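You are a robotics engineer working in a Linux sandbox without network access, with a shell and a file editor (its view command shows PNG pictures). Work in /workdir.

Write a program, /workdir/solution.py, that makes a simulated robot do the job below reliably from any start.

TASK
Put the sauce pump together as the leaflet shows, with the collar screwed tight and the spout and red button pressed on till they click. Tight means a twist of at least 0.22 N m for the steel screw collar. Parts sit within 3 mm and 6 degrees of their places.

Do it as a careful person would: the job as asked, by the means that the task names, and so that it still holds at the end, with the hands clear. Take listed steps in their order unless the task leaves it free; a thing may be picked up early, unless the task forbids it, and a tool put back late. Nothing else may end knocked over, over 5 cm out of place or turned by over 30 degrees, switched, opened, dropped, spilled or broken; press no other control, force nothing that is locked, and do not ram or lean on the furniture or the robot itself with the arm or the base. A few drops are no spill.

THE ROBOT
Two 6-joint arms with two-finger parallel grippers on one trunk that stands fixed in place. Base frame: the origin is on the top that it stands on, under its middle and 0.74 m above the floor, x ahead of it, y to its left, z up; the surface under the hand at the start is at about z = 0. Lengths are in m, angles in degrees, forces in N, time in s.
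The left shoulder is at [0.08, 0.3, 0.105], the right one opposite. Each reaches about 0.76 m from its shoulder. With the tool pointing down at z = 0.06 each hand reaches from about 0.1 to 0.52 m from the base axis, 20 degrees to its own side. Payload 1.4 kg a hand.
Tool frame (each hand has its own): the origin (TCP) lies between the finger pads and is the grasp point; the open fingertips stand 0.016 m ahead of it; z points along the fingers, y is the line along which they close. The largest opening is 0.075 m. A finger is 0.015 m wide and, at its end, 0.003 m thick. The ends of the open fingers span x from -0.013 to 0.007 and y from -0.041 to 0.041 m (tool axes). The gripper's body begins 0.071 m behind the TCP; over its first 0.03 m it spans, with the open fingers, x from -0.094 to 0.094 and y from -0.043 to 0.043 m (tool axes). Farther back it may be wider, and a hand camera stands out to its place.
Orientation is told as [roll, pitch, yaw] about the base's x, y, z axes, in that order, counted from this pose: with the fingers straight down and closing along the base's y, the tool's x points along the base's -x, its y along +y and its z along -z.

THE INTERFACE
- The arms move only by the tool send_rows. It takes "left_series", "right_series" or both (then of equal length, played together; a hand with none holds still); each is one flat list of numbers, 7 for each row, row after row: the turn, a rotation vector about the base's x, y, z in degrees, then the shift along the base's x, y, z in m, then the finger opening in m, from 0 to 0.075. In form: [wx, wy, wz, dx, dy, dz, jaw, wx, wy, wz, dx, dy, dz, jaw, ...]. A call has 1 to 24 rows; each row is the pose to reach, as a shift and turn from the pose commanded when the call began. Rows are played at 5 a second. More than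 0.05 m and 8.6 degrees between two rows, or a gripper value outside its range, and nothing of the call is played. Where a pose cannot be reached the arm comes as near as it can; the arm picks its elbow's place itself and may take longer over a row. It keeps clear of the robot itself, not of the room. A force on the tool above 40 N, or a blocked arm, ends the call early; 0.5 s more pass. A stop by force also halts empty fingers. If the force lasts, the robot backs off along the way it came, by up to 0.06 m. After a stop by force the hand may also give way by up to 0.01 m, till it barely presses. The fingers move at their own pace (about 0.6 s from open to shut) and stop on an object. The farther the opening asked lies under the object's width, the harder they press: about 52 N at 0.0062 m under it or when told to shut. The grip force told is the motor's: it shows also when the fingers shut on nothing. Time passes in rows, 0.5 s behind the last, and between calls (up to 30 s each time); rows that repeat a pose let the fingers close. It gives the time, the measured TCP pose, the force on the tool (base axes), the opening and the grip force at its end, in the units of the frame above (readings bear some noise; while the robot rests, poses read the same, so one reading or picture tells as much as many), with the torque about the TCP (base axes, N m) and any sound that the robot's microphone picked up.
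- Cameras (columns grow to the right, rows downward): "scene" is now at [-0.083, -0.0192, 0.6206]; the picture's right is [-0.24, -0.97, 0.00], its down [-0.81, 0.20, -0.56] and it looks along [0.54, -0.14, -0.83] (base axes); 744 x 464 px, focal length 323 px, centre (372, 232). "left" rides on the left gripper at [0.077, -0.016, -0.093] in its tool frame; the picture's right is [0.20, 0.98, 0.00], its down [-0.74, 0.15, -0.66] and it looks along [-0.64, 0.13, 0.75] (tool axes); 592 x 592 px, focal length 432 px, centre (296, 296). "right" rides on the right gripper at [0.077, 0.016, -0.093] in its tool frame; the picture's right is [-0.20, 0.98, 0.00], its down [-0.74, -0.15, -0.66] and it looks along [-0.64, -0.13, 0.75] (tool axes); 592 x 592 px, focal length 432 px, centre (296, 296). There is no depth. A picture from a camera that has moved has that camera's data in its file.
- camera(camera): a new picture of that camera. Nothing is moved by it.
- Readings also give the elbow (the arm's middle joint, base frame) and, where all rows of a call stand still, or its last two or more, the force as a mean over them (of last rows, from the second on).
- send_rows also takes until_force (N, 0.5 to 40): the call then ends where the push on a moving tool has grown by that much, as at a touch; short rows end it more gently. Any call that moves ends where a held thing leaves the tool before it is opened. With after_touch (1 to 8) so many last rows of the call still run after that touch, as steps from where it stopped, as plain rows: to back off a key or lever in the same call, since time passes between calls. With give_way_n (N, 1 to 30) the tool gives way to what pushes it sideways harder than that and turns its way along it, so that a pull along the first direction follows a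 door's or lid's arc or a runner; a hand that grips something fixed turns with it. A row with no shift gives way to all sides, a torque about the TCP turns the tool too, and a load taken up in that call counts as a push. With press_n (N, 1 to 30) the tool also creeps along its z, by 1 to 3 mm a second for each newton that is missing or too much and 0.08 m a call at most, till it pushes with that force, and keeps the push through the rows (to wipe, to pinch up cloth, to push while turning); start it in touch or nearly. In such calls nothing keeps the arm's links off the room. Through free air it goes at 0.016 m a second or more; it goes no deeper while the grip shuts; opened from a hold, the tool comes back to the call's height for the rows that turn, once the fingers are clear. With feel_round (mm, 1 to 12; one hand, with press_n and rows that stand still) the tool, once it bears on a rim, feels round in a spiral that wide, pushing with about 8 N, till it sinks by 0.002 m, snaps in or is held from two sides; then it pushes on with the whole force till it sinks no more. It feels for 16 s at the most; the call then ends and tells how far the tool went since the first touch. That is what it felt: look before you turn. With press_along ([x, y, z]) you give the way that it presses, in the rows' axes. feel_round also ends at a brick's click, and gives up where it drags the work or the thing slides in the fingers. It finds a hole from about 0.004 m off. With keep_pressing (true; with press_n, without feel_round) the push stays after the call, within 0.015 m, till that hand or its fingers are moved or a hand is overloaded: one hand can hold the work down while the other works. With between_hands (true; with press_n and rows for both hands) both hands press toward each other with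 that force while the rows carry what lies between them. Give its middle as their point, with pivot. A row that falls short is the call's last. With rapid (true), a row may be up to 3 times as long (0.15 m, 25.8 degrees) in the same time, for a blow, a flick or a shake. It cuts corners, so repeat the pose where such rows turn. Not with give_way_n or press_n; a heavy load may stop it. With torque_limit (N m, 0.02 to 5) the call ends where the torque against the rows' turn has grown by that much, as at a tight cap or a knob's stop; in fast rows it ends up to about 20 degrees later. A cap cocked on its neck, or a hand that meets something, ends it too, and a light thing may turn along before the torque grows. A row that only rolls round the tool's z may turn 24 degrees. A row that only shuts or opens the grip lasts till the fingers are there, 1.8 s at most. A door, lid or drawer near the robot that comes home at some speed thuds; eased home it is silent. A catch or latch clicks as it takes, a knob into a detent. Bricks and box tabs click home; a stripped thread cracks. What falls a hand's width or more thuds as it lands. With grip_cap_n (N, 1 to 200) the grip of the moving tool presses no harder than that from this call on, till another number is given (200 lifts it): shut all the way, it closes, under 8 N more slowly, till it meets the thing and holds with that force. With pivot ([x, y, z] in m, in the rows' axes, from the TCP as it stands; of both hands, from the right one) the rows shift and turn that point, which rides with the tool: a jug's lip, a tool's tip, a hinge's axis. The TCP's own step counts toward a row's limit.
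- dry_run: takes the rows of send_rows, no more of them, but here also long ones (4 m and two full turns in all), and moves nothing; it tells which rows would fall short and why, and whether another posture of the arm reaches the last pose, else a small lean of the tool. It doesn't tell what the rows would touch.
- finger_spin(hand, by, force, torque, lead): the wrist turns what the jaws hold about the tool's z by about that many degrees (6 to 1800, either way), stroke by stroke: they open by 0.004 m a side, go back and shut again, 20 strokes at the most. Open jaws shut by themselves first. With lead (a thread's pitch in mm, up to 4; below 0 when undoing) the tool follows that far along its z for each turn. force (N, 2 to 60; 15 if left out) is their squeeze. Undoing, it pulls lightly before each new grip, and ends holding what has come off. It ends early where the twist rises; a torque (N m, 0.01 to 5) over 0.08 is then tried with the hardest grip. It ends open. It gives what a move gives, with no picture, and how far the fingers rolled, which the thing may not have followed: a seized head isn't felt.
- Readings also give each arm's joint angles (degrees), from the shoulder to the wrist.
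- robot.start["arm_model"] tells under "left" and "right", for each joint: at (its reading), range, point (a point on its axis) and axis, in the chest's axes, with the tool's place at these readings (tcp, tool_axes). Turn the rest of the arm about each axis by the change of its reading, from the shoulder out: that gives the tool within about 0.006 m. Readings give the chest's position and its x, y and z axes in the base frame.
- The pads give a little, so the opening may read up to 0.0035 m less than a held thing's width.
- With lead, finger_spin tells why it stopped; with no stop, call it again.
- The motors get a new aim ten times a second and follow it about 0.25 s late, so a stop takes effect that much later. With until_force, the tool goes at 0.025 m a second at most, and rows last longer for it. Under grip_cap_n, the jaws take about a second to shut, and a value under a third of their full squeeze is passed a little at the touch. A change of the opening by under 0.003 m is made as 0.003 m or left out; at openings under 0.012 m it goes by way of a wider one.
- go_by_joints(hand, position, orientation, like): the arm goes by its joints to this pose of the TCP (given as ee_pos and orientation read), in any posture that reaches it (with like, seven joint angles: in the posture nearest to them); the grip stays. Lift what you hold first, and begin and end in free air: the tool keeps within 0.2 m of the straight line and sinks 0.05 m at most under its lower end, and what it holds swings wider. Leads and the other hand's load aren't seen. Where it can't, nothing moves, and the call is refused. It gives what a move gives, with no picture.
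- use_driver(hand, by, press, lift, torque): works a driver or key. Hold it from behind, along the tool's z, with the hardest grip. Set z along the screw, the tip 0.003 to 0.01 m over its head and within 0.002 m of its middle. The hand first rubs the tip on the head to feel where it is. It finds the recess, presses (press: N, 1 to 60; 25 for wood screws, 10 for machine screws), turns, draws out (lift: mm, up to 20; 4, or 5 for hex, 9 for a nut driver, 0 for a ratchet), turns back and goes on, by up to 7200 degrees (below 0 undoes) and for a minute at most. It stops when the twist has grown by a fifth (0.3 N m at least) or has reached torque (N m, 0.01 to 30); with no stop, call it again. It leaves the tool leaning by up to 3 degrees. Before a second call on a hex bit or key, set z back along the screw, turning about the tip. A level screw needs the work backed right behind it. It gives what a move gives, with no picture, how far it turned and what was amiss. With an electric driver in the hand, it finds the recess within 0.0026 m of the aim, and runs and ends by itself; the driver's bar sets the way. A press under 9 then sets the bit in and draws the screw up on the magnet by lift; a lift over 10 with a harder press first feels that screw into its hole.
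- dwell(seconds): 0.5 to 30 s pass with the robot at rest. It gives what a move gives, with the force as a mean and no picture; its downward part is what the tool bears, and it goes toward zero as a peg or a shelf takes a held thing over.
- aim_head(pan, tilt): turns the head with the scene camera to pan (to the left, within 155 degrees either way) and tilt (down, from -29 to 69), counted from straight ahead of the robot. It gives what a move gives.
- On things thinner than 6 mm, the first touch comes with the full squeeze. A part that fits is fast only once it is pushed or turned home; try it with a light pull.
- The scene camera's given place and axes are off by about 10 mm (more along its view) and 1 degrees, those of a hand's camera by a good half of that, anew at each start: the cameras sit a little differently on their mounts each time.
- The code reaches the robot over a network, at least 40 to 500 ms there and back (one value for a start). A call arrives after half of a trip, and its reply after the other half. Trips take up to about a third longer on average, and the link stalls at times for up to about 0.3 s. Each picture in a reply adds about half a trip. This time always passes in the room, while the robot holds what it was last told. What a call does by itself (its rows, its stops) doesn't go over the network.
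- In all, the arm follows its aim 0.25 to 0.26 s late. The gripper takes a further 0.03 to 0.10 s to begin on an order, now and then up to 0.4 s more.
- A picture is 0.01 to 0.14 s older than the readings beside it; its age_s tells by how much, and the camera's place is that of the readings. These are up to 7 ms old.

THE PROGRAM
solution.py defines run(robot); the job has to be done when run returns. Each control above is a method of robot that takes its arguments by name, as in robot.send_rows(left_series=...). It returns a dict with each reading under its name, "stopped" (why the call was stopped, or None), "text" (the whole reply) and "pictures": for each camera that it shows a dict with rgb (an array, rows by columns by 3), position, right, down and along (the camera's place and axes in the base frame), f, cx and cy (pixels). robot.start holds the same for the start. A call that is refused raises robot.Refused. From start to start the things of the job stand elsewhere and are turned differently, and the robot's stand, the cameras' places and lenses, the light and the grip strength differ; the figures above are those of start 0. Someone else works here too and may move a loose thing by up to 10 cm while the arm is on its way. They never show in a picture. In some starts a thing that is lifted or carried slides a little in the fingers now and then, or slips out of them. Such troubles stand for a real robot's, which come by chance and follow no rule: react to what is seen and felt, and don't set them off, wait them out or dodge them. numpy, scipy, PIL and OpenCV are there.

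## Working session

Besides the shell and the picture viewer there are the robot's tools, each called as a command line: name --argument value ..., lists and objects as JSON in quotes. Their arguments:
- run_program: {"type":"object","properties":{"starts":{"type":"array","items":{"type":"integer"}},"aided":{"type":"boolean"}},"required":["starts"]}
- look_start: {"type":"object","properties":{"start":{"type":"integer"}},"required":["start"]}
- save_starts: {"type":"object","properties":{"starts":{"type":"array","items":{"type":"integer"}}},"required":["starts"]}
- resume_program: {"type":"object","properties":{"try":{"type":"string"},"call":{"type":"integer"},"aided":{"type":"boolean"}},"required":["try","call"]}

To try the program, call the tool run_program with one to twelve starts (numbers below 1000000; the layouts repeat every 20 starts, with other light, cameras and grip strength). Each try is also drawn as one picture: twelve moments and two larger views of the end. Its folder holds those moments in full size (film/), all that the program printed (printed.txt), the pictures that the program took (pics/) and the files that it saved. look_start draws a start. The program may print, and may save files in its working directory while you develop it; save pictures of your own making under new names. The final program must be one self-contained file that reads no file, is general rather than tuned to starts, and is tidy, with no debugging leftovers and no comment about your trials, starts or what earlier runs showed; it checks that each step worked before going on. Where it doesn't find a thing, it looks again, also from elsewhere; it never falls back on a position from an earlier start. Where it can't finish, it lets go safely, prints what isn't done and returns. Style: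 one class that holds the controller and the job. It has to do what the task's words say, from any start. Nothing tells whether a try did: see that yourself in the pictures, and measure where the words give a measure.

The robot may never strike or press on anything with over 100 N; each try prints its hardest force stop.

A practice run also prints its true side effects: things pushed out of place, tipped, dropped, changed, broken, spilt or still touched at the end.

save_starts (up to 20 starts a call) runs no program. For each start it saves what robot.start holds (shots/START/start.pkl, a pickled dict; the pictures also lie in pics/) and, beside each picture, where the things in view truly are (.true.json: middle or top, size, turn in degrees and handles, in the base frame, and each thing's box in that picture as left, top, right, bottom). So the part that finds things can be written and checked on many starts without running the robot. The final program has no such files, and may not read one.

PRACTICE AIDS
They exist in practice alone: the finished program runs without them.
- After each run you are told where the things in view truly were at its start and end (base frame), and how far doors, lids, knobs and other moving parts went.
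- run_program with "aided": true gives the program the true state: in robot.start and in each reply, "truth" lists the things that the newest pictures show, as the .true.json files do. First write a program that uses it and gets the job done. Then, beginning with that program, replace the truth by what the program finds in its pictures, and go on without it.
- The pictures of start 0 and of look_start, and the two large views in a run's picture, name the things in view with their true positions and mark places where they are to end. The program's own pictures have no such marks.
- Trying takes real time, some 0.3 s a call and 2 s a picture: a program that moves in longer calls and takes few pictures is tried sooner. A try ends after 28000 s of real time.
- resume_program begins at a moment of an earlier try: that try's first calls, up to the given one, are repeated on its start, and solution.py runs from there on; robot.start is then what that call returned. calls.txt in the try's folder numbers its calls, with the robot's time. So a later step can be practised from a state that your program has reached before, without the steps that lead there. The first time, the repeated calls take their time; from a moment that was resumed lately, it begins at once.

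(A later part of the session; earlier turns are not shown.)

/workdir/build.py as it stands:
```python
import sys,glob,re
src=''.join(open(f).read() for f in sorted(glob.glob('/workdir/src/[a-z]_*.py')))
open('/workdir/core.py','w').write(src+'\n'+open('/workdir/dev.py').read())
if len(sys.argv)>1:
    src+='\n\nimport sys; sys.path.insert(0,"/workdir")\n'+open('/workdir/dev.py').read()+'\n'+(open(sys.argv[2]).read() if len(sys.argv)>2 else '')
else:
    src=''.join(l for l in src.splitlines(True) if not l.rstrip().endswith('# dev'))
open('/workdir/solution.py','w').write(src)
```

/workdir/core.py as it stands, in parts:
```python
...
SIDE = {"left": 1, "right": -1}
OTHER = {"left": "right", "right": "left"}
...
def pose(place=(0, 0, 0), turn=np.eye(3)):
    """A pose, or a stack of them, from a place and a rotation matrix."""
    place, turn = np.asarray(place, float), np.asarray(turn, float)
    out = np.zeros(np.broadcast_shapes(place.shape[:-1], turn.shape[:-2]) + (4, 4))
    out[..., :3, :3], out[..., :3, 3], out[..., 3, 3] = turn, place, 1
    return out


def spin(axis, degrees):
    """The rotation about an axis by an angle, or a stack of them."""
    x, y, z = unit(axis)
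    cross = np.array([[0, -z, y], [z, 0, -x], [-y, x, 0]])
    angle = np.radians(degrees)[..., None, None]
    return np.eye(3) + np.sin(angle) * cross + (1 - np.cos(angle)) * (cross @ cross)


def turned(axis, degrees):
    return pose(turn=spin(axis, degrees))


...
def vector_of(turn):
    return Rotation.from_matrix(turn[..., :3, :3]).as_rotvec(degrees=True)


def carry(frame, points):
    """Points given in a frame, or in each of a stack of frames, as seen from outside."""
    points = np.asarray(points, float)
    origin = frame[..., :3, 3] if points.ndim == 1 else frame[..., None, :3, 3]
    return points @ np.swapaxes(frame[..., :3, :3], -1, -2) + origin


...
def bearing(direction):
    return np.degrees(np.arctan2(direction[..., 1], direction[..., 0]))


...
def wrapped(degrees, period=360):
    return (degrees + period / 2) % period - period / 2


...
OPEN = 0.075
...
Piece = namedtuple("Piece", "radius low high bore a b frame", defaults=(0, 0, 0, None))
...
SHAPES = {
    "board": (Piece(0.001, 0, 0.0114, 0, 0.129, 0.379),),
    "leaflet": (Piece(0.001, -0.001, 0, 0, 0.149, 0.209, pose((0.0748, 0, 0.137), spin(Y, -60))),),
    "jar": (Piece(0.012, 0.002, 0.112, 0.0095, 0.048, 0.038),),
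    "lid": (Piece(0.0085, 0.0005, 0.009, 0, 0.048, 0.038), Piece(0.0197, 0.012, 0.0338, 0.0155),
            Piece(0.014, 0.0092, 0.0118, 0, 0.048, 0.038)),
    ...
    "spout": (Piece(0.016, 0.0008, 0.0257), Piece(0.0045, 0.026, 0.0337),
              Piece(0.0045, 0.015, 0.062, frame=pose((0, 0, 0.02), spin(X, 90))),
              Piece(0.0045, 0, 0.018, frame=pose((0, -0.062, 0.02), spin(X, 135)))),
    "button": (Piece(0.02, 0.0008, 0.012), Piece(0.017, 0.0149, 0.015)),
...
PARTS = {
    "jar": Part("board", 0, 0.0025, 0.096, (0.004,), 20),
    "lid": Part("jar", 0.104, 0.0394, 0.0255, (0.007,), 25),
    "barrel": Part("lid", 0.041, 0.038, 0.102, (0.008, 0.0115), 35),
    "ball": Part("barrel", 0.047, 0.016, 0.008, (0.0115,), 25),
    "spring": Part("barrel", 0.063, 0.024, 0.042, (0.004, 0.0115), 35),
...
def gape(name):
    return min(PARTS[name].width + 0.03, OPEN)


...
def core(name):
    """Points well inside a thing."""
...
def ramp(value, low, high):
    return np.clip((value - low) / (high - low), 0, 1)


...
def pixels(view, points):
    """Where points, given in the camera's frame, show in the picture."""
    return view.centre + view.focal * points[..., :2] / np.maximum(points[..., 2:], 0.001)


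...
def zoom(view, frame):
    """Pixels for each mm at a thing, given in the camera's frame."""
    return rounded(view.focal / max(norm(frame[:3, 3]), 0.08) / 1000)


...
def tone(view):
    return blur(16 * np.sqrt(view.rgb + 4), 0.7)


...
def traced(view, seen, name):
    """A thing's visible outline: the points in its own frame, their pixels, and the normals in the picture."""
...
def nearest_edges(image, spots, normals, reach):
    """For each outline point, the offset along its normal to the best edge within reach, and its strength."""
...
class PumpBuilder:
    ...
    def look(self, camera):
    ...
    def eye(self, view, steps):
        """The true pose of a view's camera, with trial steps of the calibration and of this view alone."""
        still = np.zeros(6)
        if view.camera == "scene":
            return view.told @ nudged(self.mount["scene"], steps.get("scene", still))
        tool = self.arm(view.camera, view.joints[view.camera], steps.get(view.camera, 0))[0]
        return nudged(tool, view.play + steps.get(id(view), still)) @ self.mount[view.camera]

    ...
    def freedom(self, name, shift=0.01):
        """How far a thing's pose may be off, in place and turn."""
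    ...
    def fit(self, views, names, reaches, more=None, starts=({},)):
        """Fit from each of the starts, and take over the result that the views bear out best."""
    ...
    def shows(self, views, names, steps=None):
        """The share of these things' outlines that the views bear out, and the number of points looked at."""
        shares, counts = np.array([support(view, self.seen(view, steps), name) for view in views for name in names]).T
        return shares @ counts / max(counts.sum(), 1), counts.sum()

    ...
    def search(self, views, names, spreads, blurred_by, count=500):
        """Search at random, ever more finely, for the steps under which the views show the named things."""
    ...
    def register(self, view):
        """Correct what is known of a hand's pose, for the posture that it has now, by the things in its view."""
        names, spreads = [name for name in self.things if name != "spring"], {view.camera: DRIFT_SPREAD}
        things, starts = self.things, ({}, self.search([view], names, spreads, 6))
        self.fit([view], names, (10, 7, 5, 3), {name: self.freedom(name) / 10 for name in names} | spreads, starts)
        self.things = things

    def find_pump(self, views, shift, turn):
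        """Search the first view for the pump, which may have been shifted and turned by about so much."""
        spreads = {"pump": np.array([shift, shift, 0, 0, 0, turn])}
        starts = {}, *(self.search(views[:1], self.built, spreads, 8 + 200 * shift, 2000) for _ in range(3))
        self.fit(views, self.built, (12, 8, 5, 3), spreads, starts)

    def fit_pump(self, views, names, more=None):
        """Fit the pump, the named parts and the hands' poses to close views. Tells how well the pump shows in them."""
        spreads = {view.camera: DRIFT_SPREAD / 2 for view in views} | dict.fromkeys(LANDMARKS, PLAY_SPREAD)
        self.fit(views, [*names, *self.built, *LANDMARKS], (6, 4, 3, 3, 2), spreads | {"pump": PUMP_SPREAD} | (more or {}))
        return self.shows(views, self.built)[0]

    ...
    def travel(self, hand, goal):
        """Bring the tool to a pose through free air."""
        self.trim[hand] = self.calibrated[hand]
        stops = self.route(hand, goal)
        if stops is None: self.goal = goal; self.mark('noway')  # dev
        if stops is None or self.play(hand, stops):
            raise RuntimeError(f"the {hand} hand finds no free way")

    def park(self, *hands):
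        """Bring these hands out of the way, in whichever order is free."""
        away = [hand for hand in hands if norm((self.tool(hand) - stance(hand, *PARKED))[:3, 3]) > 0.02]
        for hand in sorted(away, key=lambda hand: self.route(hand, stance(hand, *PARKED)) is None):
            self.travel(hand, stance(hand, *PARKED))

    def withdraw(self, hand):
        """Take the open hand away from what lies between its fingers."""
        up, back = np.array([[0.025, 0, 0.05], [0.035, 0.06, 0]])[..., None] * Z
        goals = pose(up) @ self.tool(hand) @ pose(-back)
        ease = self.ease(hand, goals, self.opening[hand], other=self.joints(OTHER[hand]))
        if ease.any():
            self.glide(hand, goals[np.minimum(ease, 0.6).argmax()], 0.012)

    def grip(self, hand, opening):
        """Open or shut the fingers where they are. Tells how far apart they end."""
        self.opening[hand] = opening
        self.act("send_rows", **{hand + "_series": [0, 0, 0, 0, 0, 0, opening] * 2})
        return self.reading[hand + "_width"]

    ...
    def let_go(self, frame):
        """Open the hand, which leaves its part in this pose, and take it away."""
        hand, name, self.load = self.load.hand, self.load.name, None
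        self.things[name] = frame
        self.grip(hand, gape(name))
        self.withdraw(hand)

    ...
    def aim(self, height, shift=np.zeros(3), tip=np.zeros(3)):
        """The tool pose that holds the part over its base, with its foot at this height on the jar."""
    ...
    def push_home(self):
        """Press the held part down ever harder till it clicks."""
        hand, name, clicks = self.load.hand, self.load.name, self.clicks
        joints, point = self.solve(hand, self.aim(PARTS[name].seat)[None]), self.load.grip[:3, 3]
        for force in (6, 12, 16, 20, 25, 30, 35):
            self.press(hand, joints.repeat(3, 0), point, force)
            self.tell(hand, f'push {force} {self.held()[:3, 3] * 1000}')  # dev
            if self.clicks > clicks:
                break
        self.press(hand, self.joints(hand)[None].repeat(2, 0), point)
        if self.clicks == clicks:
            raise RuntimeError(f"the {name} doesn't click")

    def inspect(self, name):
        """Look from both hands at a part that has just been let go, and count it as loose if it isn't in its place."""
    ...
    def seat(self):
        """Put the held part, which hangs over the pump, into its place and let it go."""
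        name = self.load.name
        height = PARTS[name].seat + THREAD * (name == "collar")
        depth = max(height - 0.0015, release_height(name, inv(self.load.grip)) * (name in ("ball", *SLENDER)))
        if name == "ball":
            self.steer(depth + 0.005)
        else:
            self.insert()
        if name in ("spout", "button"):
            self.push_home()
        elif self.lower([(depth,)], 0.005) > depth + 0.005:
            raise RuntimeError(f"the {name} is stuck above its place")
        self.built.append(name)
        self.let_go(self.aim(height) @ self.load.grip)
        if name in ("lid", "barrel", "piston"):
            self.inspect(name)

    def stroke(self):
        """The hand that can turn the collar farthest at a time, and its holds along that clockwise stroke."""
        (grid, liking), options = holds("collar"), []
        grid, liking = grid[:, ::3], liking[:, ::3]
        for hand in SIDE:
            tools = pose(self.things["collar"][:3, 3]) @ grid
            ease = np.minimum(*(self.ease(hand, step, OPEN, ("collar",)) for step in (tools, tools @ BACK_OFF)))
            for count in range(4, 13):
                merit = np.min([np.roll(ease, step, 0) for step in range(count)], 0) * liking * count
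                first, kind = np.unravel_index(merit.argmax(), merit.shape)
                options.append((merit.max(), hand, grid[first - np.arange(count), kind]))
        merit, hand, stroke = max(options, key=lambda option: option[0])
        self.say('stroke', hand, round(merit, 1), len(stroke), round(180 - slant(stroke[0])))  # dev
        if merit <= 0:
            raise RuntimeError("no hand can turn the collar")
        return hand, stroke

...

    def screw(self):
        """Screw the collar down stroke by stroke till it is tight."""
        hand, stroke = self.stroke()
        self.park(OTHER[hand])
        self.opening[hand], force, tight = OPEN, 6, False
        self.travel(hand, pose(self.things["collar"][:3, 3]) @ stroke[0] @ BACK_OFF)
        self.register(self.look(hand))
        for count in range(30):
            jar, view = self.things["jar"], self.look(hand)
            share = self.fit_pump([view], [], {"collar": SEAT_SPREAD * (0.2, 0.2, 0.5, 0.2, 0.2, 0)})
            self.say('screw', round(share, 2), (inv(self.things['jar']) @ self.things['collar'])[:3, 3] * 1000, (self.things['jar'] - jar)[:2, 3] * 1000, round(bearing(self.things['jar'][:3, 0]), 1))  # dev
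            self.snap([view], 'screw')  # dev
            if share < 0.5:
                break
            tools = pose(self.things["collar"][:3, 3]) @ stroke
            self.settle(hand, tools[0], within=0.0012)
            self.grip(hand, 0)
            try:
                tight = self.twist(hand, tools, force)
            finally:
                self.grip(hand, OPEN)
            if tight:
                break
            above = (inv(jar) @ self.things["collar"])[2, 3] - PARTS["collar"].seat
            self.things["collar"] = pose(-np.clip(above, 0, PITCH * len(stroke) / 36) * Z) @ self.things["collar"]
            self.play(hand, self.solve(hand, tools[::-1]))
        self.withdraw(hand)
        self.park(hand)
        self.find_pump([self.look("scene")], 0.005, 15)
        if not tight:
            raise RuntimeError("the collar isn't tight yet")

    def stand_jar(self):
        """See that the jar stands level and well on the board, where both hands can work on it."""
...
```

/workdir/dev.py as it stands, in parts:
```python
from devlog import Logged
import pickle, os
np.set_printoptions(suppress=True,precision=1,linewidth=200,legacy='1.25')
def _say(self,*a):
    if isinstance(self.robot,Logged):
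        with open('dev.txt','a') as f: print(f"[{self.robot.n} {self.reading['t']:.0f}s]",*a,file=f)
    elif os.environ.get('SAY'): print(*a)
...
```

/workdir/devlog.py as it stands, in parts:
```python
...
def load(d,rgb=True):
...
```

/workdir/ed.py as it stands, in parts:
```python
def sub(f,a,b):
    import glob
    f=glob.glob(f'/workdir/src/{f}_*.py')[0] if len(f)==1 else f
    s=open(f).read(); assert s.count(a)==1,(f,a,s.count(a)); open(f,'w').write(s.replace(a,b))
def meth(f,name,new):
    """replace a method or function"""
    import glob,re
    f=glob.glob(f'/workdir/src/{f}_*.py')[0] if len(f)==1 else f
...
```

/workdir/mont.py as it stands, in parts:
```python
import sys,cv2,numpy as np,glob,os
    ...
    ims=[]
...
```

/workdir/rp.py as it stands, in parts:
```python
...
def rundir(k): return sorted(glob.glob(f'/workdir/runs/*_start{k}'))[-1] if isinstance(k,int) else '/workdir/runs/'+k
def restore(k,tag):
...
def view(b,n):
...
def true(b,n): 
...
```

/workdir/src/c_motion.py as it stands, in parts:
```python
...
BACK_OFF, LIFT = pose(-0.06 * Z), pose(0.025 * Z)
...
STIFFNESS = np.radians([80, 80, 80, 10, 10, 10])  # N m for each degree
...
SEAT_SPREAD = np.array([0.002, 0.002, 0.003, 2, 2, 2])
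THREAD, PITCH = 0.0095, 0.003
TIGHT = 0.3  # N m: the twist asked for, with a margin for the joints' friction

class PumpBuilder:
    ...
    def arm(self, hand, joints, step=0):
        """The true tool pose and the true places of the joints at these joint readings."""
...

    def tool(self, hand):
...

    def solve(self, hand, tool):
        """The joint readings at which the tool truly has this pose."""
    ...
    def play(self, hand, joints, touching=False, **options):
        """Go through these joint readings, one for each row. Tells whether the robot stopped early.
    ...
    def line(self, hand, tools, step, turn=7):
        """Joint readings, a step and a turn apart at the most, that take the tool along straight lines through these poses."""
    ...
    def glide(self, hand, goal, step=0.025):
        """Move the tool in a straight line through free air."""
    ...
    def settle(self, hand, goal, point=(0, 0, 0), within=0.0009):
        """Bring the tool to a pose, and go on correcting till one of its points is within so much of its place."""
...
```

```bash
cd /workdir; export OMP_NUM_THREADS=1 OPENBLAS_NUM_THREADS=1; cat > t_noz.py <<'E'
import sys; from rp import *
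from scipy.optimize import minimize
items=[]
for run,ns in (('028_start14',(347,359,369,378)),('029_start14',(413,458)),('030_start12',(352,365,374,380,400,404))):
    for n in ns:
        b=restore(run,n); T=true(b,n); st,vs=pickle.load(open(glob.glob(f'{rundir(run)}/d_{n:03d}_*.pkl')[0],'rb'))
        for w in vs:
            v=view(b,w['n']); v.play=w['play']; seen=b.seen(v); world=b.eye(v,{})@seen['spout']
            err=wrapped(T['spout']['yaw']-bearing(world[:3,0])); seen['spout']=seen['spout']@turned(Z,err)
            pts=traced(v,seen,'spout')[0]; k=(pts[:,1]<-0.03).sum()
            print(run,n,v.camera,'err',round(err,1),'nozzle pts',k,T['spout']['centre'],T['spout']['yaw'])
            if k>15: items.append((v,seen))
def shape(p):
    r1,h,L,r2,ang,L2=p[0]/1000,p[1]/1000,p[2]/1000,p[3]/1000,p[4],p[5]/1000
    S=core.SHAPES['spout']; core.SHAPES['spout']=S[:2]+(Piece(r1,0.015,L,frame=pose((0,0,h),spin(X,90))),Piece(r2,0.002,L2,frame=pose((0,-L,h),spin(X,90+ang))))
def cost(p,reach,soft):
    shape(p); c=[]
    for v,seen in items:
        pts,spots,nor=traced(v,seen,'spout'); m=pts[:,1]<-0.022
        off,s=nearest_edges(tone(v),spots[m],nor[m],reach); w=ramp(s,2,6)
        c.append(np.mean(1-w/(1+(off/soft)**2)))
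    return np.mean(c)
p=np.array([4.5,20,62,4.5,45,18.]); print(cost(p,3,1))
for p in (np.array([4.5,20,66,4.5,55,15.]),np.array([4.5,20,68,4.5,60,13.])):
  for reach,soft in((7,3),(4,1.5),(3,1)):
    r=minimize(cost,p,(reach,soft),method='Powell',options=dict(xtol=.05,ftol=1e-3,maxfev=250,direc=np.diag([.2,.3,1,.2,3,1])),bounds=[(3.5,5.5),(18,22),(58,74),(3.5,5.5),(30,80),(8,22)]); p=r.x; print(p.round(2).tolist(),r.fun)
shape(p); ims=[]
for v,seen in items:
    im=cv2.resize((255*(v.rgb[:,:,::-1]/255.)**0.6).astype(np.uint8),None,fx=4,fy=4,interpolation=cv2.INTER_CUBIC); u=traced(v,seen,'spout')[1]
    for q in u: cv2.circle(im,tuple(np.round((q+.5)*4-.5).astype(int)),1,(255,0,255),-1)
    c=(pixels(v,carry(seen['spout'],(0,-0.05,0.017)))*4).astype(int); z=int(zoom(v,seen['spout'])*4*40); im=cv2.copyMakeBorder(im,z,z,z,z,0)
    ims.append(cv2.resize(im[max(c[1],0):c[1]+2*z,max(c[0],0):c[0]+2*z],(400,400),interpolation=cv2.INTER_AREA))
ims+=[0*ims[0]]*(-len(ims)%4); cv2.imwrite('v/m.png',np.vstack([np.hstack(ims[i:i+4]) for i in range(0,len(ims),4)]))
E
time python3 t_noz.py
```

```text
028_start14 347 right err -0.5 nozzle pts 29 [0.185, -0.338, 0.029] -130.0
028_start14 359 right err 0.3 nozzle pts 88 [0.32, -0.164, 0.029] 180.0
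028_start14 369 right err -0.8 nozzle pts 82 [0.199, -0.027, 0.248] -128.0
028_start14 369 left err -0.8 nozzle pts 58 [0.199, -0.027, 0.248] -128.0
028_start14 378 right err -0.5 nozzle pts 127 [0.196, -0.035, 0.231] -131.0
028_start14 378 left err -0.5 nozzle pts 58 [0.196, -0.035, 0.231] -131.0
029_start14 413 right err -0.6 nozzle pts 90 [0.194, -0.028, 0.213] -134.0
029_start14 413 left err -0.6 nozzle pts 62 [0.194, -0.028, 0.213] -134.0
029_start14 458 right err -0.1 nozzle pts 89 [0.194, -0.028, 0.213] -134.0
029_start14 458 left err -0.1 nozzle pts 62 [0.194, -0.028, 0.213] -134.0
030_start12 352 right err 0.3 nozzle pts 39 [0.178, -0.421, 0.029] -83.0
030_start12 365 right err -0.2 nozzle pts 43 [0.319, -0.173, 0.029] 179.0
030_start12 374 right err 4.7 nozzle pts 16 [0.212, -0.01, 0.247] -168.0
030_start12 374 left err 4.7 nozzle pts 57 [0.212, -0.01, 0.247] -168.0
030_start12 380 right err 4.0 nozzle pts 17 [0.211, -0.016, 0.231] -163.0
030_start12 380 left err 4.0 nozzle pts 57 [0.211, -0.016, 0.231] -163.0
030_start12 400 right err 2.5 nozzle pts 88 [0.209, -0.013, 0.213] -162.0
030_start12 400 left err 2.5 nozzle pts 60 [0.209, -0.013, 0.213] -162.0
030_start12 404 right err 2.1 nozzle pts 88 [0.209, -0.013, 0.213] -162.0
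030_start12 404 left err 2.1 nozzle pts 60 [0.209, -0.013, 0.213] -162.0
0.5694505694126749
[4.68, 20.4, 66.45, 4.55, 54.45, 14.02] 0.18851478292238336
[4.69, 20.37, 66.12, 4.31, 55.18, 14.92] 0.34816886575296185
[4.85, 20.21, 65.94, 4.49, 56.08, 14.7] 0.450514231758598
[4.69, 20.32, 67.29, 4.41, 58.09, 13.63] 0.1883854864519313
[4.79, 20.27, 65.73, 4.47, 49.1, 14.68] 0.3521012691546125
[4.82, 20.25, 64.11, 4.64, 49.1, 14.43] 0.46045652846348223
real	0m58.833s
user	0m57.662s
sys	0m0.306s
```

View /workdir/v/m.png

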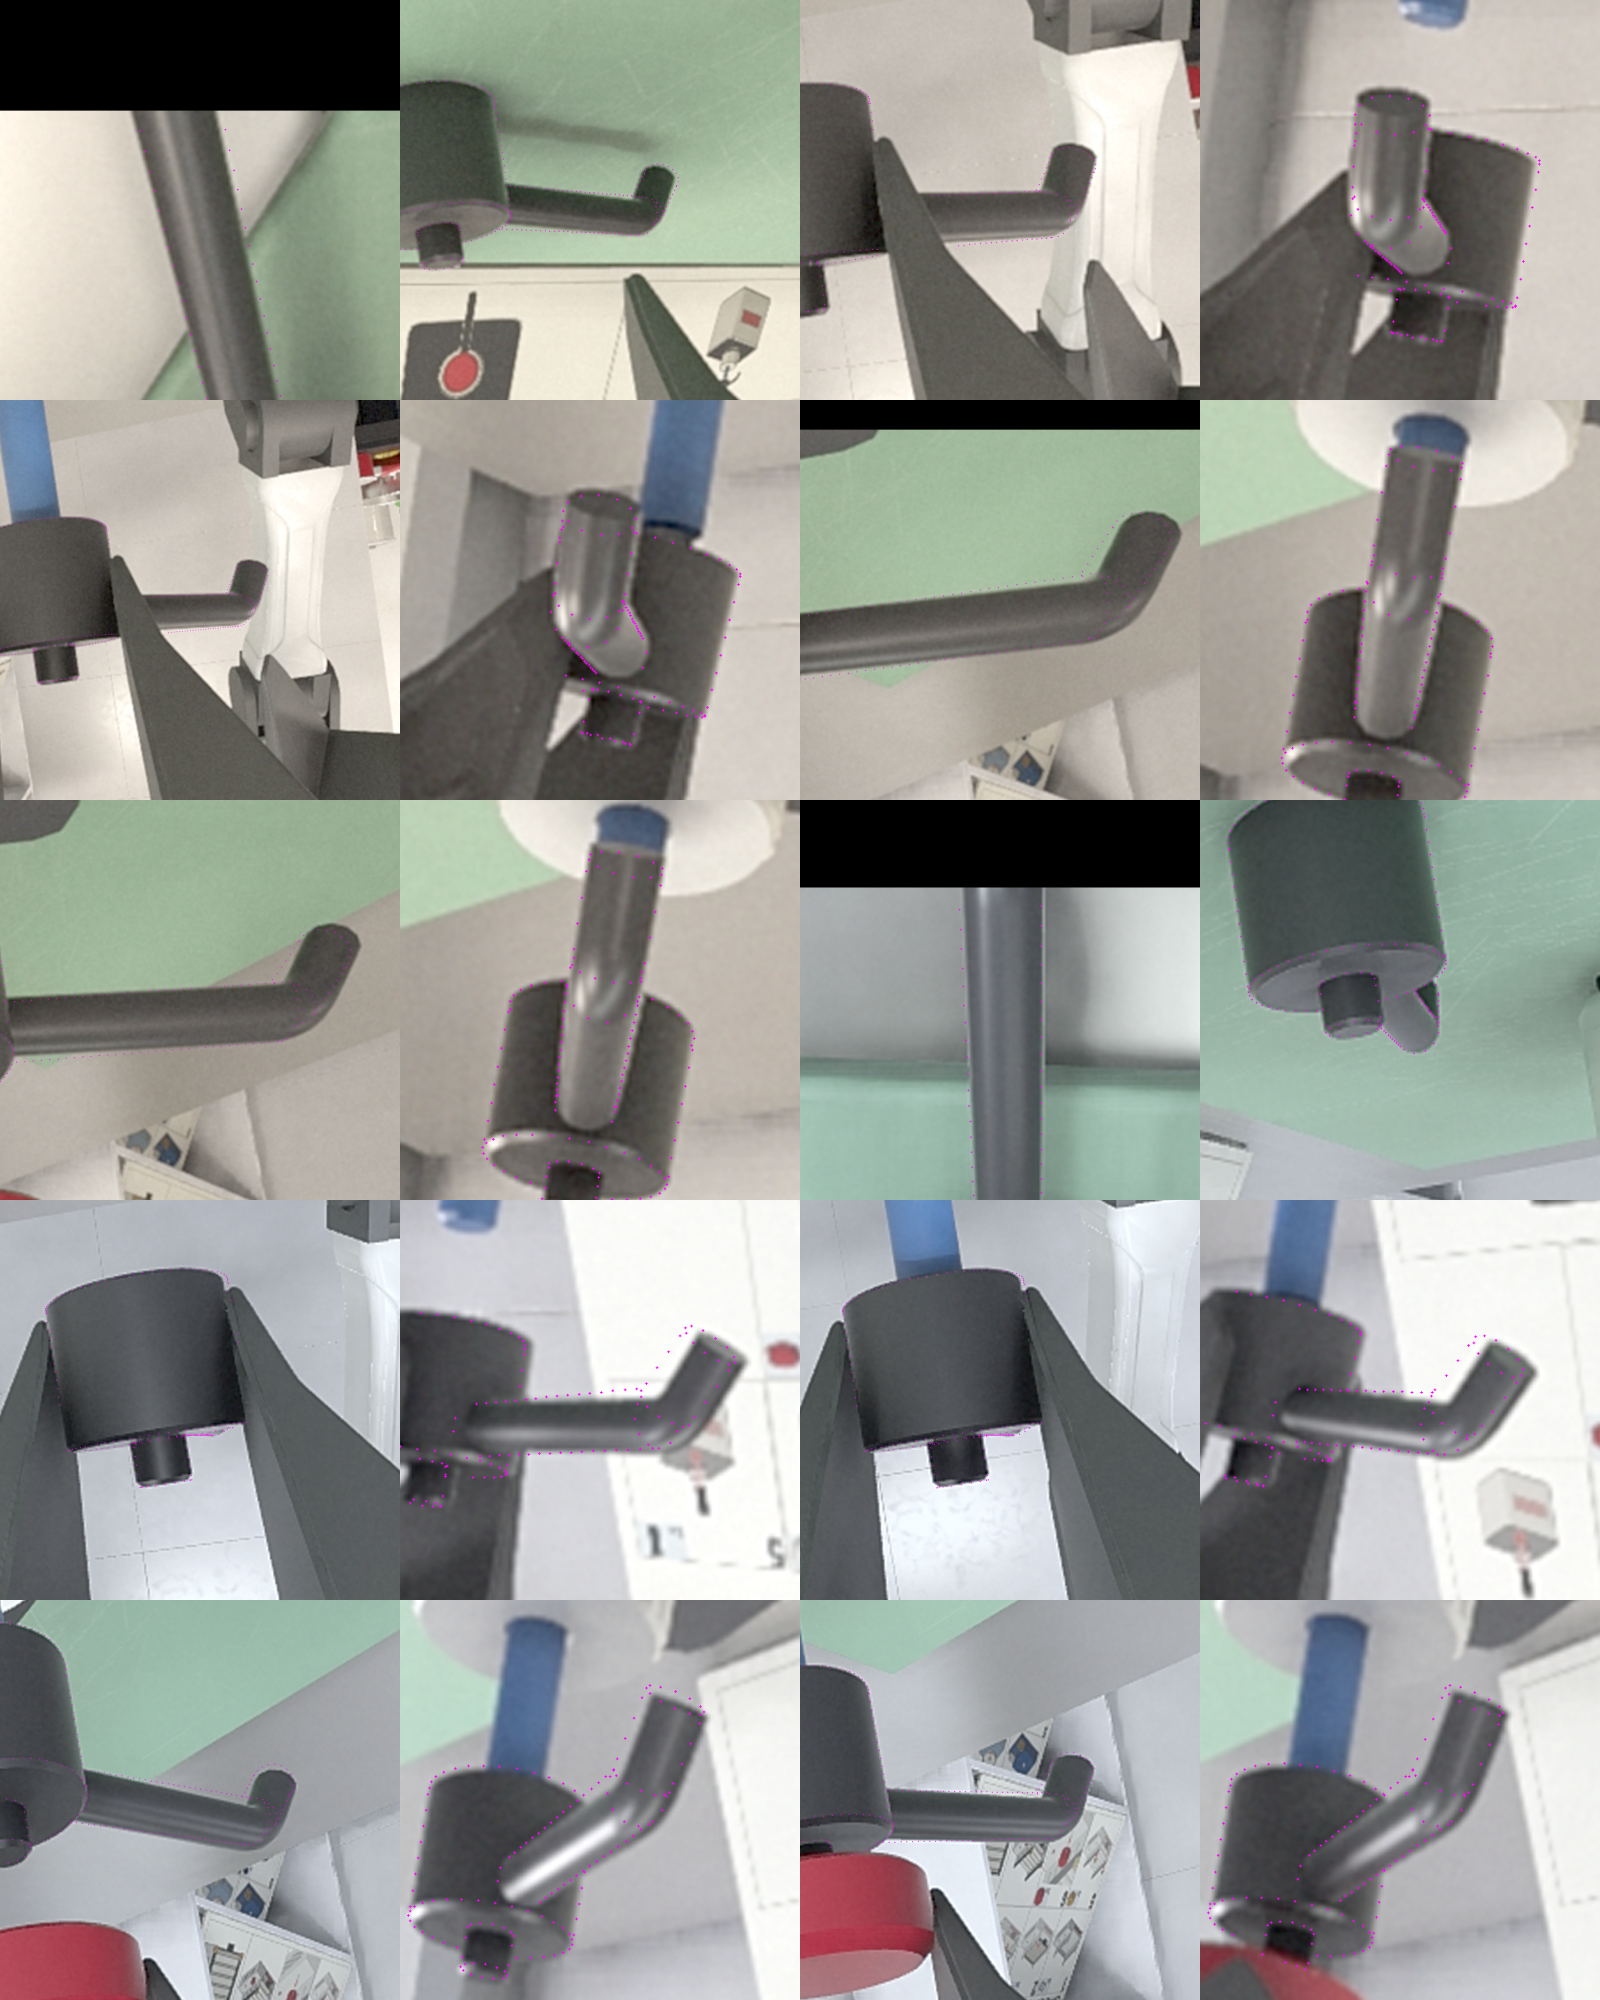

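```bash
cd /workdir; export OMP_NUM_THREADS=1 OPENBLAS_NUM_THREADS=1; cat ed.py; python3 - <<'E'
from ed import *
sub('a','''Piece(0.0045, 0.015, 0.062, frame=pose((0, 0, 0.02), spin(X, 90))),
              Piece(0.0045, 0, 0.018, frame=pose((0, -0.062, 0.02), spin(X, 135)))),''','''Piece(0.0046, 0.015, 0.066, frame=pose((0, 0, 0.02), spin(X, 90))),
              Piece(0.0045, 0.002, 0.0145, frame=pose((0, -0.066, 0.02), spin(X, 146)))),''')
E
python3 build.py; cat > t_z.py <<'E'
import sys; from rp import *
import os; os.environ['SAY']=''
for run,n in (('030_start12',374),('030_start12',380),('028_start14',369),('028_start14',378),('030_start12',400),('029_start14',413)):
  for d in (-5,0,5):
    b=restore(run,n); T=true(b,n); st,ws=pickle.load(open(glob.glob(f'{rundir(run)}/d_{n:03d}_*.pkl')[0],'rb')); vs=[view(b,w['n']) for w in ws]
    if b.load.name=='spout':
        b.load.grip=b.load.grip@turned(Z,d)
        starts = {}, *(b.search(vs, ['spout'], {'spout': b.freedom('spout')}, 3) for _ in range(2))
        b.fit(vs, ['spout'], (10, 7, 5, 3), {}, starts); b.fit_pump(vs,['spout']); sp=b.tool(b.load.hand)@b.load.grip
    else:
        b.things['spout']=b.things['spout']@turned(Z,d); b.fit_pump(vs,[],{'spout':SEAT_SPREAD*(1,1,1,1,1,3)}); sp=b.things['spout']
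    print(run,n,d,'err',round(wrapped(bearing(sp[:3,0])-T['spout']['yaw']),1),[round(b.shows([v],['spout'])[0],2) for v in vs])
E
python3 t_z.py
```

```text
def sub(f,a,b):
    import glob
    f=glob.glob(f'/workdir/src/{f}_*.py')[0] if len(f)==1 else f
    s=open(f).read(); assert s.count(a)==1,(f,a,s.count(a)); open(f,'w').write(s.replace(a,b))
def meth(f,name,new):
    """replace a method or function"""
    import glob,re
    f=glob.glob(f'/workdir/src/{f}_*.py')[0] if len(f)==1 else f
    s=open(f).read(); m=re.search(r'^( *)def '+name+r'\(',s,re.M); ind=m.group(1)
    e=re.search(r'\n\n+(?='+(ind+r'\S|\S' if ind else r'\S')+')',s[m.start():]); end=m.start()+e.start() if e else len(s.rstrip('\n'))
    open(f,'w').write(s[:m.start()]+new.strip('\n')+s[end:] if new else s[:m.start()]+s[end:].lstrip('\n'))
030_start12 374 -5 err -1.1 [0.78, 0.64]
030_start12 374 0 err -1.1 [0.78, 0.64]
030_start12 374 5 err -1.1 [0.78, 0.64]
030_start12 380 -5 err -1.9 [0.79, 0.64]
030_start12 380 0 err -1.9 [0.79, 0.64]
030_start12 380 5 err -1.9 [0.79, 0.64]
028_start14 369 -5 err -0.0 [0.85, 0.69]
028_start14 369 0 err -0.0 [0.85, 0.69]
028_start14 369 5 err -0.0 [0.85, 0.69]
028_start14 378 -5 err -0.3 [0.84, 0.65]
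028_start14 378 0 err -0.3 [0.84, 0.65]
028_start14 378 5 err -0.3 [0.84, 0.65]
030_start12 400 -5 err -8.4 [0.63, 0.26]
030_start12 400 0 err -0.2 [0.91, 0.71]
030_start12 400 5 err 0.3 [0.87, 0.61]
029_start14 413 -5 err -1.6 [0.78, 0.58]
029_start14 413 0 err 0.3 [0.81, 0.73]
029_start14 413 5 err 5.1 [0.65, 0.53]
```

```bash
cd /workdir; export OMP_NUM_THREADS=1 OPENBLAS_NUM_THREADS=1; python3 - <<'E'
from ed import *
meth('c','press','''
    def press(self, hand, joints, point, force=0, twist=0, **options):
        """Go through these joint readings in touch, with one of the tool's points bearing down and twisting clockwise.

        The joints are springs, so each one's aim is set beyond its place by its share of the force and the twist.
        """
        tools = self.arm(hand, joints[:, None] + np.eye(7)[:, 1:] / 1000)[0]
        sinking = np.degrees(carry(tools[:, :1] - tools[:, 1:], point)[..., 2])
        turning = (tools[:, :1, :3, :3] @ np.swapaxes(tools[:, 1:, :3, :3], -1, -2))[..., 1, 0]
        return self.play(hand, joints + 1000 * (sinking * force + np.degrees(turning) * twist) / STIFFNESS, True, **options)

    def bear(self, hand, point, force=0, twist=0):
        """Bear down and twist from where the hand has got to; with neither, relax it there."""
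        self.press(hand, self.joints(hand)[None].repeat(2, 0), point, force, twist)
''')
sub('c','TIGHT = 0.3  # N m: the twist asked for, with a margin for the joints\' friction','TIGHT = 0.34  # N m: the twist asked for, with a margin for the joints\' friction')
sub('h','''        self.press(hand, self.joints(hand)[None].repeat(2, 0), point)
        if self.clicks''','''        self.bear(hand, point)
        if self.clicks''')
meth('h','twist','''
    def twist(self, hand, tools):
        """Turn the gripped collar along these tool poses. Tells whether it has come tight.

        Bearing down keeps the jar from turning along.
        """
        point = carry(inv(tools[0]), self.things["collar"][:3, 3])
        joints, twists = self.line(hand, tools, 0.005, 4), [0]
        self.press(hand, joints[:1].repeat(2, 0), point, 7)
        self.tell(hand, 'idle')  # dev
        if self.press(hand, joints, point, 7, torque_limit=0.2) or self.reading[hand + "_wrist_torque"][2] > 0.2:
            while len(twists) < 12 and min(twists[-2:]) < 1.15 * TIGHT:
                self.bear(hand, point, 15, 1.5 * TIGHT)
                twists.append(self.reading[hand + "_wrist_torque"][2])
                self.tell(hand, f'further {bearing(self.tool(hand)[:3, 1]):.1f}')  # dev
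        else: self.tell(hand, 'twist')  # dev
        self.bear(hand, point)
        return np.median(twists[-3:]) > TIGHT
''')
meth('h','screw','''
    def screw(self):
        """Screw the collar down stroke by stroke till it is tight."""
        hand, stroke = self.stroke()
        self.park(OTHER[hand])
        self.opening[hand], tight = OPEN, False
        self.travel(hand, pose(self.things["collar"][:3, 3]) @ stroke[0] @ BACK_OFF)
        self.register(self.look(hand))
        for _ in range(30):
            jar, view = self.things["jar"], self.look(hand)
            share = self.fit_pump([view], [], {"collar": SEAT_SPREAD * (0, 0, 0.5, 0, 0, 0)})
            above = (inv(self.things["jar"]) @ self.things["collar"])[2, 3] - PARTS["collar"].seat
            self.say('screw', round(share, 2), round(self.shows([view], ['collar'])[0], 2), round(above * 1000, 1), (self.things['jar'] - jar)[:2, 3] * 1000, round(bearing(self.things['jar'][:3, 0]), 1))  # dev
            self.snap([view], 'screw')  # dev
            if share < 0.35:
                break
            tools = pose(self.things["collar"][:3, 3]) @ stroke
            self.settle(hand, tools[0], within=0.0012)
            self.grip(hand, 0)
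            try:
                tight = self.twist(hand, tools)
            finally:
                self.grip(hand, OPEN)
            if tight:
                break
            self.things["collar"] = pose(-np.clip(above, 0, PITCH * len(stroke) / 36) * Z) @ self.things["collar"]
            self.play(hand, self.solve(hand, tools[np.argmax(tools[:, :3, 1] @ self.tool(hand)[:3, 1])::-1]))
        self.withdraw(hand)
        self.park(hand)
        self.find_pump([self.look("scene")], 0.005, 15)
        if not tight:
            raise RuntimeError("the collar isn't tight yet")
''')
sub('h','0) * liking * count','0) * liking ** 3 * count')
sub('h','''        self.built.append(name)
        self.let_go(self.aim(height) @ self.load.grip)
        if name in ("lid", "barrel", "piston"):
            self.inspect(name)
''','''        hand, held = self.load.hand, inv(self.load.grip)
        self.built.append(name)
        self.let_go(self.aim(height) @ self.load.grip)
        if name in ("lid", "barrel", "piston"):
            self.inspect(name)
        if name == "spout":
            self.align(hand, held)

    def align(self, hand, held):
        """See that the seated spout points to the label's side; where it doesn't, take it like this again and turn it."""
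        for _ in range(4):
            views, spreads = [self.look(side) for side in SIDE], {"spout": np.r_[np.zeros(5), 4]}
            self.fit(views, ["spout"], (5, 3), spreads, [{}, self.search(views, ["spout"], spreads, 2, 100)])
            self.fit_pump(views, [], {"spout": SEAT_SPREAD / 2})
            spout, point = self.things["spout"], inv(held)[:3, 3]
            miss = bearing((inv(self.things["jar"]) @ spout)[:3, 0])
            self.say('align', round(miss, 1), round(self.shows(views, ['spout'])[0], 2), (inv(self.things['jar']) @ spout)[:3, 3] * 1000)  # dev
            self.snap(views, 'align')  # dev
            if abs(miss) < 3:
                return
            self.glide(hand, spout @ held @ pose(-0.008 * Z), 0.015)
            self.settle(hand, spout @ held)
            self.grip(hand, 0)
            self.things["spout"] = spout @ turned(Z, -miss)
            self.press(hand, self.line(hand, [spout @ held, self.things["spout"] @ held], 0.005, 2), point)
            self.grip(hand, gape("spout"))
            self.withdraw(hand)
        print("The spout doesn't point straight to the label's side.")
''')
sub('dev.py','''print(f"[{self.robot.n} {self.reading['t']:.0f}s]",*a,file=f)''','''print(f"[{self.robot.n} {self.reading['t']:.0f}s]",*a,*([f"wall {time.time()-_T0:.0f} cpu {time.process_time():.0f} mem {resource.getrusage(0).ru_maxrss//1024}"] if a[0] in('MARK','END') else []),file=f)''')
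sub('dev.py','import pickle, os','import pickle, os, time, resource\n_T0=time.time()')
E
python3 build.py; cat > t_z.py <<'E'
from rp import *
b=restore('030_start12',380); v=view(b,380); got=[]
b.play=lambda hand,j,*a,**k: got.append(j)
q=b.joints('right')[None]; p=b.load.grip[:3,3]
b.press('right',q,p,10); b.press('right',q,p,0,0.5)
np.set_printoptions(precision=3)
for j in got:
    print(j-q); tau=(j-q)[0]*STIFFNESS
    T=b.arm('right',q[0]+np.eye(7)[:,1:]/1000)[0]; J=np.c_[(carry(T[1:],p)-carry(T[0],p))*1000*57.296, vector_of(T[1:]@inv(T[0]))*1000]
    print('wrench',np.linalg.solve(J,tau))
E
python3 t_z.py
```

```text
[[ 0.     1.946  2.46   5.713 -4.537 -0.013]]
wrench [  0.  -0. -10.  -0.   0.   0.]
[[-0.358 -0.    -0.    -0.    -1.603  1.755]]
wrench [-0.   0.  -0.   0.  -0.  -0.5]
```

run_program --starts '[0,1,4,5,9,13]' --aided true

```text
start 0: the program ran to its end; ended at 1106 s after 655 calls; force stops 0; side effects: none; picture: runs/031_start0/film.png
truly, at the start (base frame, m): steel pump jar middle [0.308, -0.114, 0.068], turned -90.0 degrees; black pump lid middle [0.354, 0.025, 0.029], turned 87.0 degrees; white pump barrel middle [0.454, 0.253, 0.065], turned -28.0 degrees; steel valve ball middle [0.262, 0.036, 0.03], turned -90.0 degrees; steel spring middle [0.496, 0.176, 0.011], turned -80.0 degrees; blue piston middle [0.483, -0.309, 0.04], turned -179.0 degrees; steel screw collar middle [0.315, -0.211, 0.025], turned 91.0 degrees; red push button middle [0.201, -0.178, 0.016], turned 123.0 degrees; green prep board middle [0.338, -0.114, 0.006], turned -90.0 degrees; sauce pump leaflet middle [0.618, -0.1, 0.133], turned -92.0 degrees; ball rest middle [0.262, 0.036, 0.018], turned -90.0 degrees
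truly, at the end (base frame, m): steel pump jar middle [0.293, -0.108, 0.068], turned -124.0 degrees; black pump lid middle [0.292, -0.108, 0.133], turned 56.0 degrees; blue piston middle [0.292, -0.109, 0.17], turned -170.0 degrees; steel screw collar middle [0.292, -0.108, 0.15], turned 62.0 degrees; black pump spout middle [0.309, -0.469, 0.029], turned -68.0 degrees; red push button middle [0.201, -0.179, 0.016], turned 123.0 degrees; green prep board middle [0.338, -0.115, 0.006], turned -90.0 degrees; ball rest middle [0.262, 0.037, 0.018], turned -90.0 degrees; sauce pump leaflet middle [0.618, -0.1, 0.133], turned -92.0 degrees
Trouble with the collar: the collar is stuck above its place
Trouble with the collar: the collar is stuck above its place
Trouble with the collar: the collar isn't tight yet
Trouble with the collar: the collar isn't tight yet
Trouble with the collar: the collar isn't tight yet
Trouble with the collar: the collar isn't tight yet
Trouble with the collar: the collar isn't tight yet
Trouble with the collar: the collar isn't tight yet
Not done: collar, spout, button

start 1: the program ran to its end; ended at 1462 s after 1059 calls; force stops 0; side effects: none; picture: runs/031_start1/film.png
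truly, at the start (base frame, m): steel pump jar middle [0.141, -0.074, 0.066], turned 9.0 degrees; black pump lid middle [0.35, 0.06, 0.029], turned -72.0 degrees; white pump barrel middle [0.301, 0.225, 0.065], turned -32.0 degrees; steel valve ball middle [0.212, 0.032, 0.03], turned -90.0 degrees; steel spring middle [0.213, 0.099, 0.04], turned -5.0 degrees; blue piston middle [0.394, -0.072, 0.052], turned -177.0 degrees; steel screw collar middle [0.163, -0.252, 0.025], turned -90.0 degrees; black pump spout middle [0.187, -0.37, 0.029], turned 128.0 degrees; red push button middle [0.411, -0.353, 0.02], turned -112.0 degrees; green prep board middle [0.288, -0.118, 0.006], turned -90.0 degrees; sauce pump leaflet middle [0.566, -0.081, 0.133], turned -88.0 degrees; ball rest middle [0.212, 0.032, 0.018], turned -90.0 degrees
truly, at the end (base frame, m): steel pump jar middle [0.232, -0.101, 0.068], turned -67.0 degrees; black pump lid middle [0.232, -0.101, 0.133], turned 111.0 degrees; blue piston middle [0.232, -0.102, 0.17], turned 92.0 degrees; steel screw collar middle [0.232, -0.101, 0.15], turned -110.0 degrees; black pump spout middle [0.187, -0.371, 0.029], turned 128.0 degrees; red push button middle [0.411, -0.354, 0.02], turned -112.0 degrees; green prep board middle [0.288, -0.12, 0.006], turned -90.0 degrees; sauce pump leaflet middle [0.566, -0.081, 0.133], turned -88.0 degrees; ball rest middle [0.213, 0.032, 0.018], turned -90.0 degrees
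Trouble with the collar: the collar slipped out of the right hand
Trouble with the collar: the collar isn't tight yet
Trouble with the collar: the collar isn't tight yet
Trouble with the collar: the collar isn't tight yet
Trouble with the collar: the collar isn't tight yet
Trouble with the collar: the collar isn't tight yet
Trouble with the collar: the collar isn't tight yet
Trouble with the collar: the collar isn't tight yet
Not done: collar, spout, button

start 4: the program ran to its end; ended at 1460 s after 1020 calls; force stops 0; side effects: none; picture: runs/031_start4/film.png
truly, at the start (base frame, m): steel pump jar middle [0.257, -0.053, 0.068], turned 20.0 degrees; black pump lid middle [0.436, 0.195, 0.029], turned 179.0 degrees; white pump barrel middle [0.156, 0.151, 0.017], turned -80.0 degrees; steel valve ball middle [0.265, 0.14, 0.03], turned -90.0 degrees; steel spring middle [0.342, 0.216, 0.04], turned -125.0 degrees; blue piston middle [0.34, 0.107, 0.052], turned -114.0 degrees; steel screw collar middle [0.453, -0.27, 0.025], turned 143.0 degrees; black pump spout middle [0.263, -0.268, 0.029], turned 83.0 degrees; red push button middle [0.224, -0.21, 0.02], turned 86.0 degrees; ball rest middle [0.265, 0.14, 0.018], turned -90.0 degrees; green prep board middle [0.34, -0.01, 0.006], turned -90.0 degrees; sauce pump leaflet middle [0.616, -0.003, 0.133], turned -89.0 degrees
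truly, at the end (base frame, m): steel pump jar middle [0.229, -0.02, 0.068], turned -88.0 degrees; black pump lid middle [0.229, -0.019, 0.133], turned 91.0 degrees; blue piston middle [0.229, -0.02, 0.17], turned 99.0 degrees; steel screw collar middle [0.229, -0.019, 0.15], turned 70.0 degrees; black pump spout middle [0.198, -0.021, 0.213], turned -89.0 degrees; red push button middle [0.229, -0.02, 0.23], turned 158.0 degrees; ball rest middle [0.266, 0.141, 0.018], turned -91.0 degrees; green prep board middle [0.34, -0.011, 0.006], turned -90.0 degrees
Trouble with the barrel: the left hand missed the barrel
Trouble with the collar: the collar is stuck above its place
Trouble with the collar: the collar isn't tight yet
Trouble with the collar: the collar isn't tight yet
Trouble with the collar: the collar isn't tight yet
Trouble with the collar: the collar isn't tight yet
Trouble with the collar: the collar isn't tight yet
Trouble with the collar: the collar isn't tight yet
The pump is put together.

start 5: the program ran to its end; ended at 1517 s after 882 calls; force stops 0; side effects: none; picture: runs/031_start5/film.png
truly, at the start (base frame, m): steel pump jar middle [0.221, 0.039, 0.068], turned -96.0 degrees; black pump lid middle [0.406, 0.172, 0.029], turned -164.0 degrees; white pump barrel middle [0.366, 0.373, 0.065], turned -64.0 degrees; steel valve ball middle [0.259, 0.154, 0.03], turned -88.0 degrees; steel spring middle [0.426, 0.357, 0.04], turned 96.0 degrees; blue piston middle [0.51, -0.152, 0.034], turned 26.0 degrees; steel screw collar middle [0.366, -0.238, 0.025], turned 167.0 degrees; black pump spout middle [0.236, -0.255, 0.029], turned 116.0 degrees; red push button middle [0.227, -0.113, 0.02], turned 99.0 degrees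; ball rest middle [0.259, 0.154, 0.018], turned -88.0 degrees; green prep board middle [0.338, 0.006, 0.006], turned -88.0 degrees; sauce pump leaflet middle [0.611, -0.045, 0.133], turned -90.0 degrees
truly, at the end (base frame, m): steel pump jar middle [0.251, -0.008, 0.068], turned -95.0 degrees; black pump lid middle [0.251, -0.008, 0.133], turned 83.0 degrees; blue piston middle [0.252, -0.008, 0.17], turned -16.0 degrees; steel screw collar middle [0.251, -0.008, 0.15], turned 120.0 degrees; black pump spout middle [0.237, -0.255, 0.029], turned 116.0 degrees; red push button middle [0.227, -0.113, 0.02], turned 99.0 degrees; ball rest middle [0.261, 0.154, 0.018], turned -84.0 degrees
Trouble with the lid: the lid slipped out of the left hand
Trouble with the lid: the lid slipped out of the left hand
Trouble with the collar: the collar slipped out of the right hand
Trouble with the collar: the collar isn't tight yet
Trouble with the collar: the collar isn't tight yet
Trouble with the collar: the collar isn't tight yet
Trouble with the collar: the collar isn't tight yet
Trouble with the collar: the collar isn't tight yet
Trouble with the collar: the collar isn't tight yet
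Trouble with the collar: the collar isn't tight yet
Not done: collar, spout, button

start 9: the program ran to its end; ended at 1580 s after 1064 calls; force stops 0; side effects: none; picture: runs/031_start9/film.png
truly, at the start (base frame, m): steel pump jar middle [0.279, -0.129, 0.068], turned -155.0 degrees; black pump lid middle [0.401, 0.158, 0.029], turned 158.0 degrees; white pump barrel middle [0.452, 0.285, 0.065], turned 146.0 degrees; steel valve ball middle [0.265, 0.14, 0.03], turned -90.0 degrees; steel spring middle [0.177, 0.192, 0.011], turned 87.0 degrees; blue piston middle [0.465, 0.058, 0.052], turned -103.0 degrees; steel screw collar middle [0.196, 0.008, 0.021], turned 141.0 degrees; black pump spout middle [0.231, -0.341, 0.029], turned -11.0 degrees; red push button middle [0.345, -0.282, 0.02], turned 166.0 degrees; ball rest middle [0.265, 0.14, 0.018], turned -90.0 degrees; green prep board middle [0.34, -0.01, 0.006], turned -90.0 degrees; sauce pump leaflet middle [0.604, -0.022, 0.133], turned -92.0 degrees
truly, at the end (base frame, m): steel pump jar middle [0.267, -0.104, 0.068], turned 111.0 degrees; black pump lid middle [0.268, -0.103, 0.133], turned 111.0 degrees; blue piston middle [0.268, -0.103, 0.17], turned 97.0 degrees; steel screw collar middle [0.268, -0.103, 0.15], turned 123.0 degrees; black pump spout middle [0.231, -0.342, 0.029], turned -11.0 degrees; red push button middle [0.345, -0.282, 0.02], turned 166.0 degrees; ball rest middle [0.266, 0.14, 0.018], turned -90.0 degrees; green prep board middle [0.34, -0.012, 0.006], turned -90.0 degrees
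Trouble with the ball: the ball doesn't show over the pump
Trouble with the collar: the collar isn't tight yet
Trouble with the collar: the collar isn't tight yet
Trouble with the collar: the collar isn't tight yet
Trouble with the collar: the collar isn't tight yet
Trouble with the collar: the collar isn't tight yet
Trouble with the collar: the collar isn't tight yet
Trouble with the collar: the collar isn't tight yet
Trouble with the collar: the collar isn't tight yet
Not done: collar, spout, button

start 13: the program ran to its end; ended at 1262 s after 785 calls; force stops 0; side effects: none; picture: runs/031_start13/film.png
truly, at the start (base frame, m): steel pump jar middle [0.211, 0.011, 0.068], turned 109.0 degrees; black pump lid middle [0.396, -0.132, 0.029], turned -164.0 degrees; white pump barrel middle [0.491, 0.274, 0.048], turned 168.0 degrees; steel valve ball middle [0.251, 0.123, 0.03], turned -87.0 degrees; steel spring middle [0.351, 0.321, 0.04], turned 126.0 degrees; blue piston middle [0.376, 0.047, 0.052], turned -37.0 degrees; steel screw collar middle [0.447, -0.299, 0.025], turned -25.0 degrees; black pump spout middle [0.313, -0.284, 0.029], turned -167.0 degrees; red push button middle [0.244, -0.144, 0.02], turned 30.0 degrees; ball rest middle [0.251, 0.123, 0.018], turned -87.0 degrees; sauce pump leaflet middle [0.601, 0.081, 0.133], turned -88.0 degrees; green prep board middle [0.332, -0.023, 0.006], turned -87.0 degrees
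truly, at the end (base frame, m): steel pump jar middle [0.255, 0.016, 0.068], turned -61.0 degrees; black pump lid middle [0.255, 0.016, 0.133], turned 117.0 degrees; blue piston middle [0.254, 0.016, 0.17], turned -66.0 degrees; steel screw collar middle [0.255, 0.016, 0.15], turned -31.0 degrees; black pump spout middle [0.227, 0.002, 0.213], turned -63.0 degrees; red push button middle [0.254, 0.016, 0.23], turned 69.0 degrees; ball rest middle [0.251, 0.123, 0.018], turned -87.0 degrees; sauce pump leaflet middle [0.601, 0.081, 0.133], turned -88.0 degrees; green prep board middle [0.332, -0.024, 0.006], turned -88.0 degrees
Trouble with the spring: the spring doesn't show over the pump
Trouble with the spring: the spring doesn't show over the pump
Trouble with the collar: the collar isn't tight yet
Trouble with the collar: the collar isn't tight yet
Trouble with the collar: the collar isn't tight yet
Trouble with the collar: the collar isn't tight yet
Trouble with the collar: the collar isn't tight yet
Trouble with the collar: the collar isn't tight yet
The pump is put together.
```

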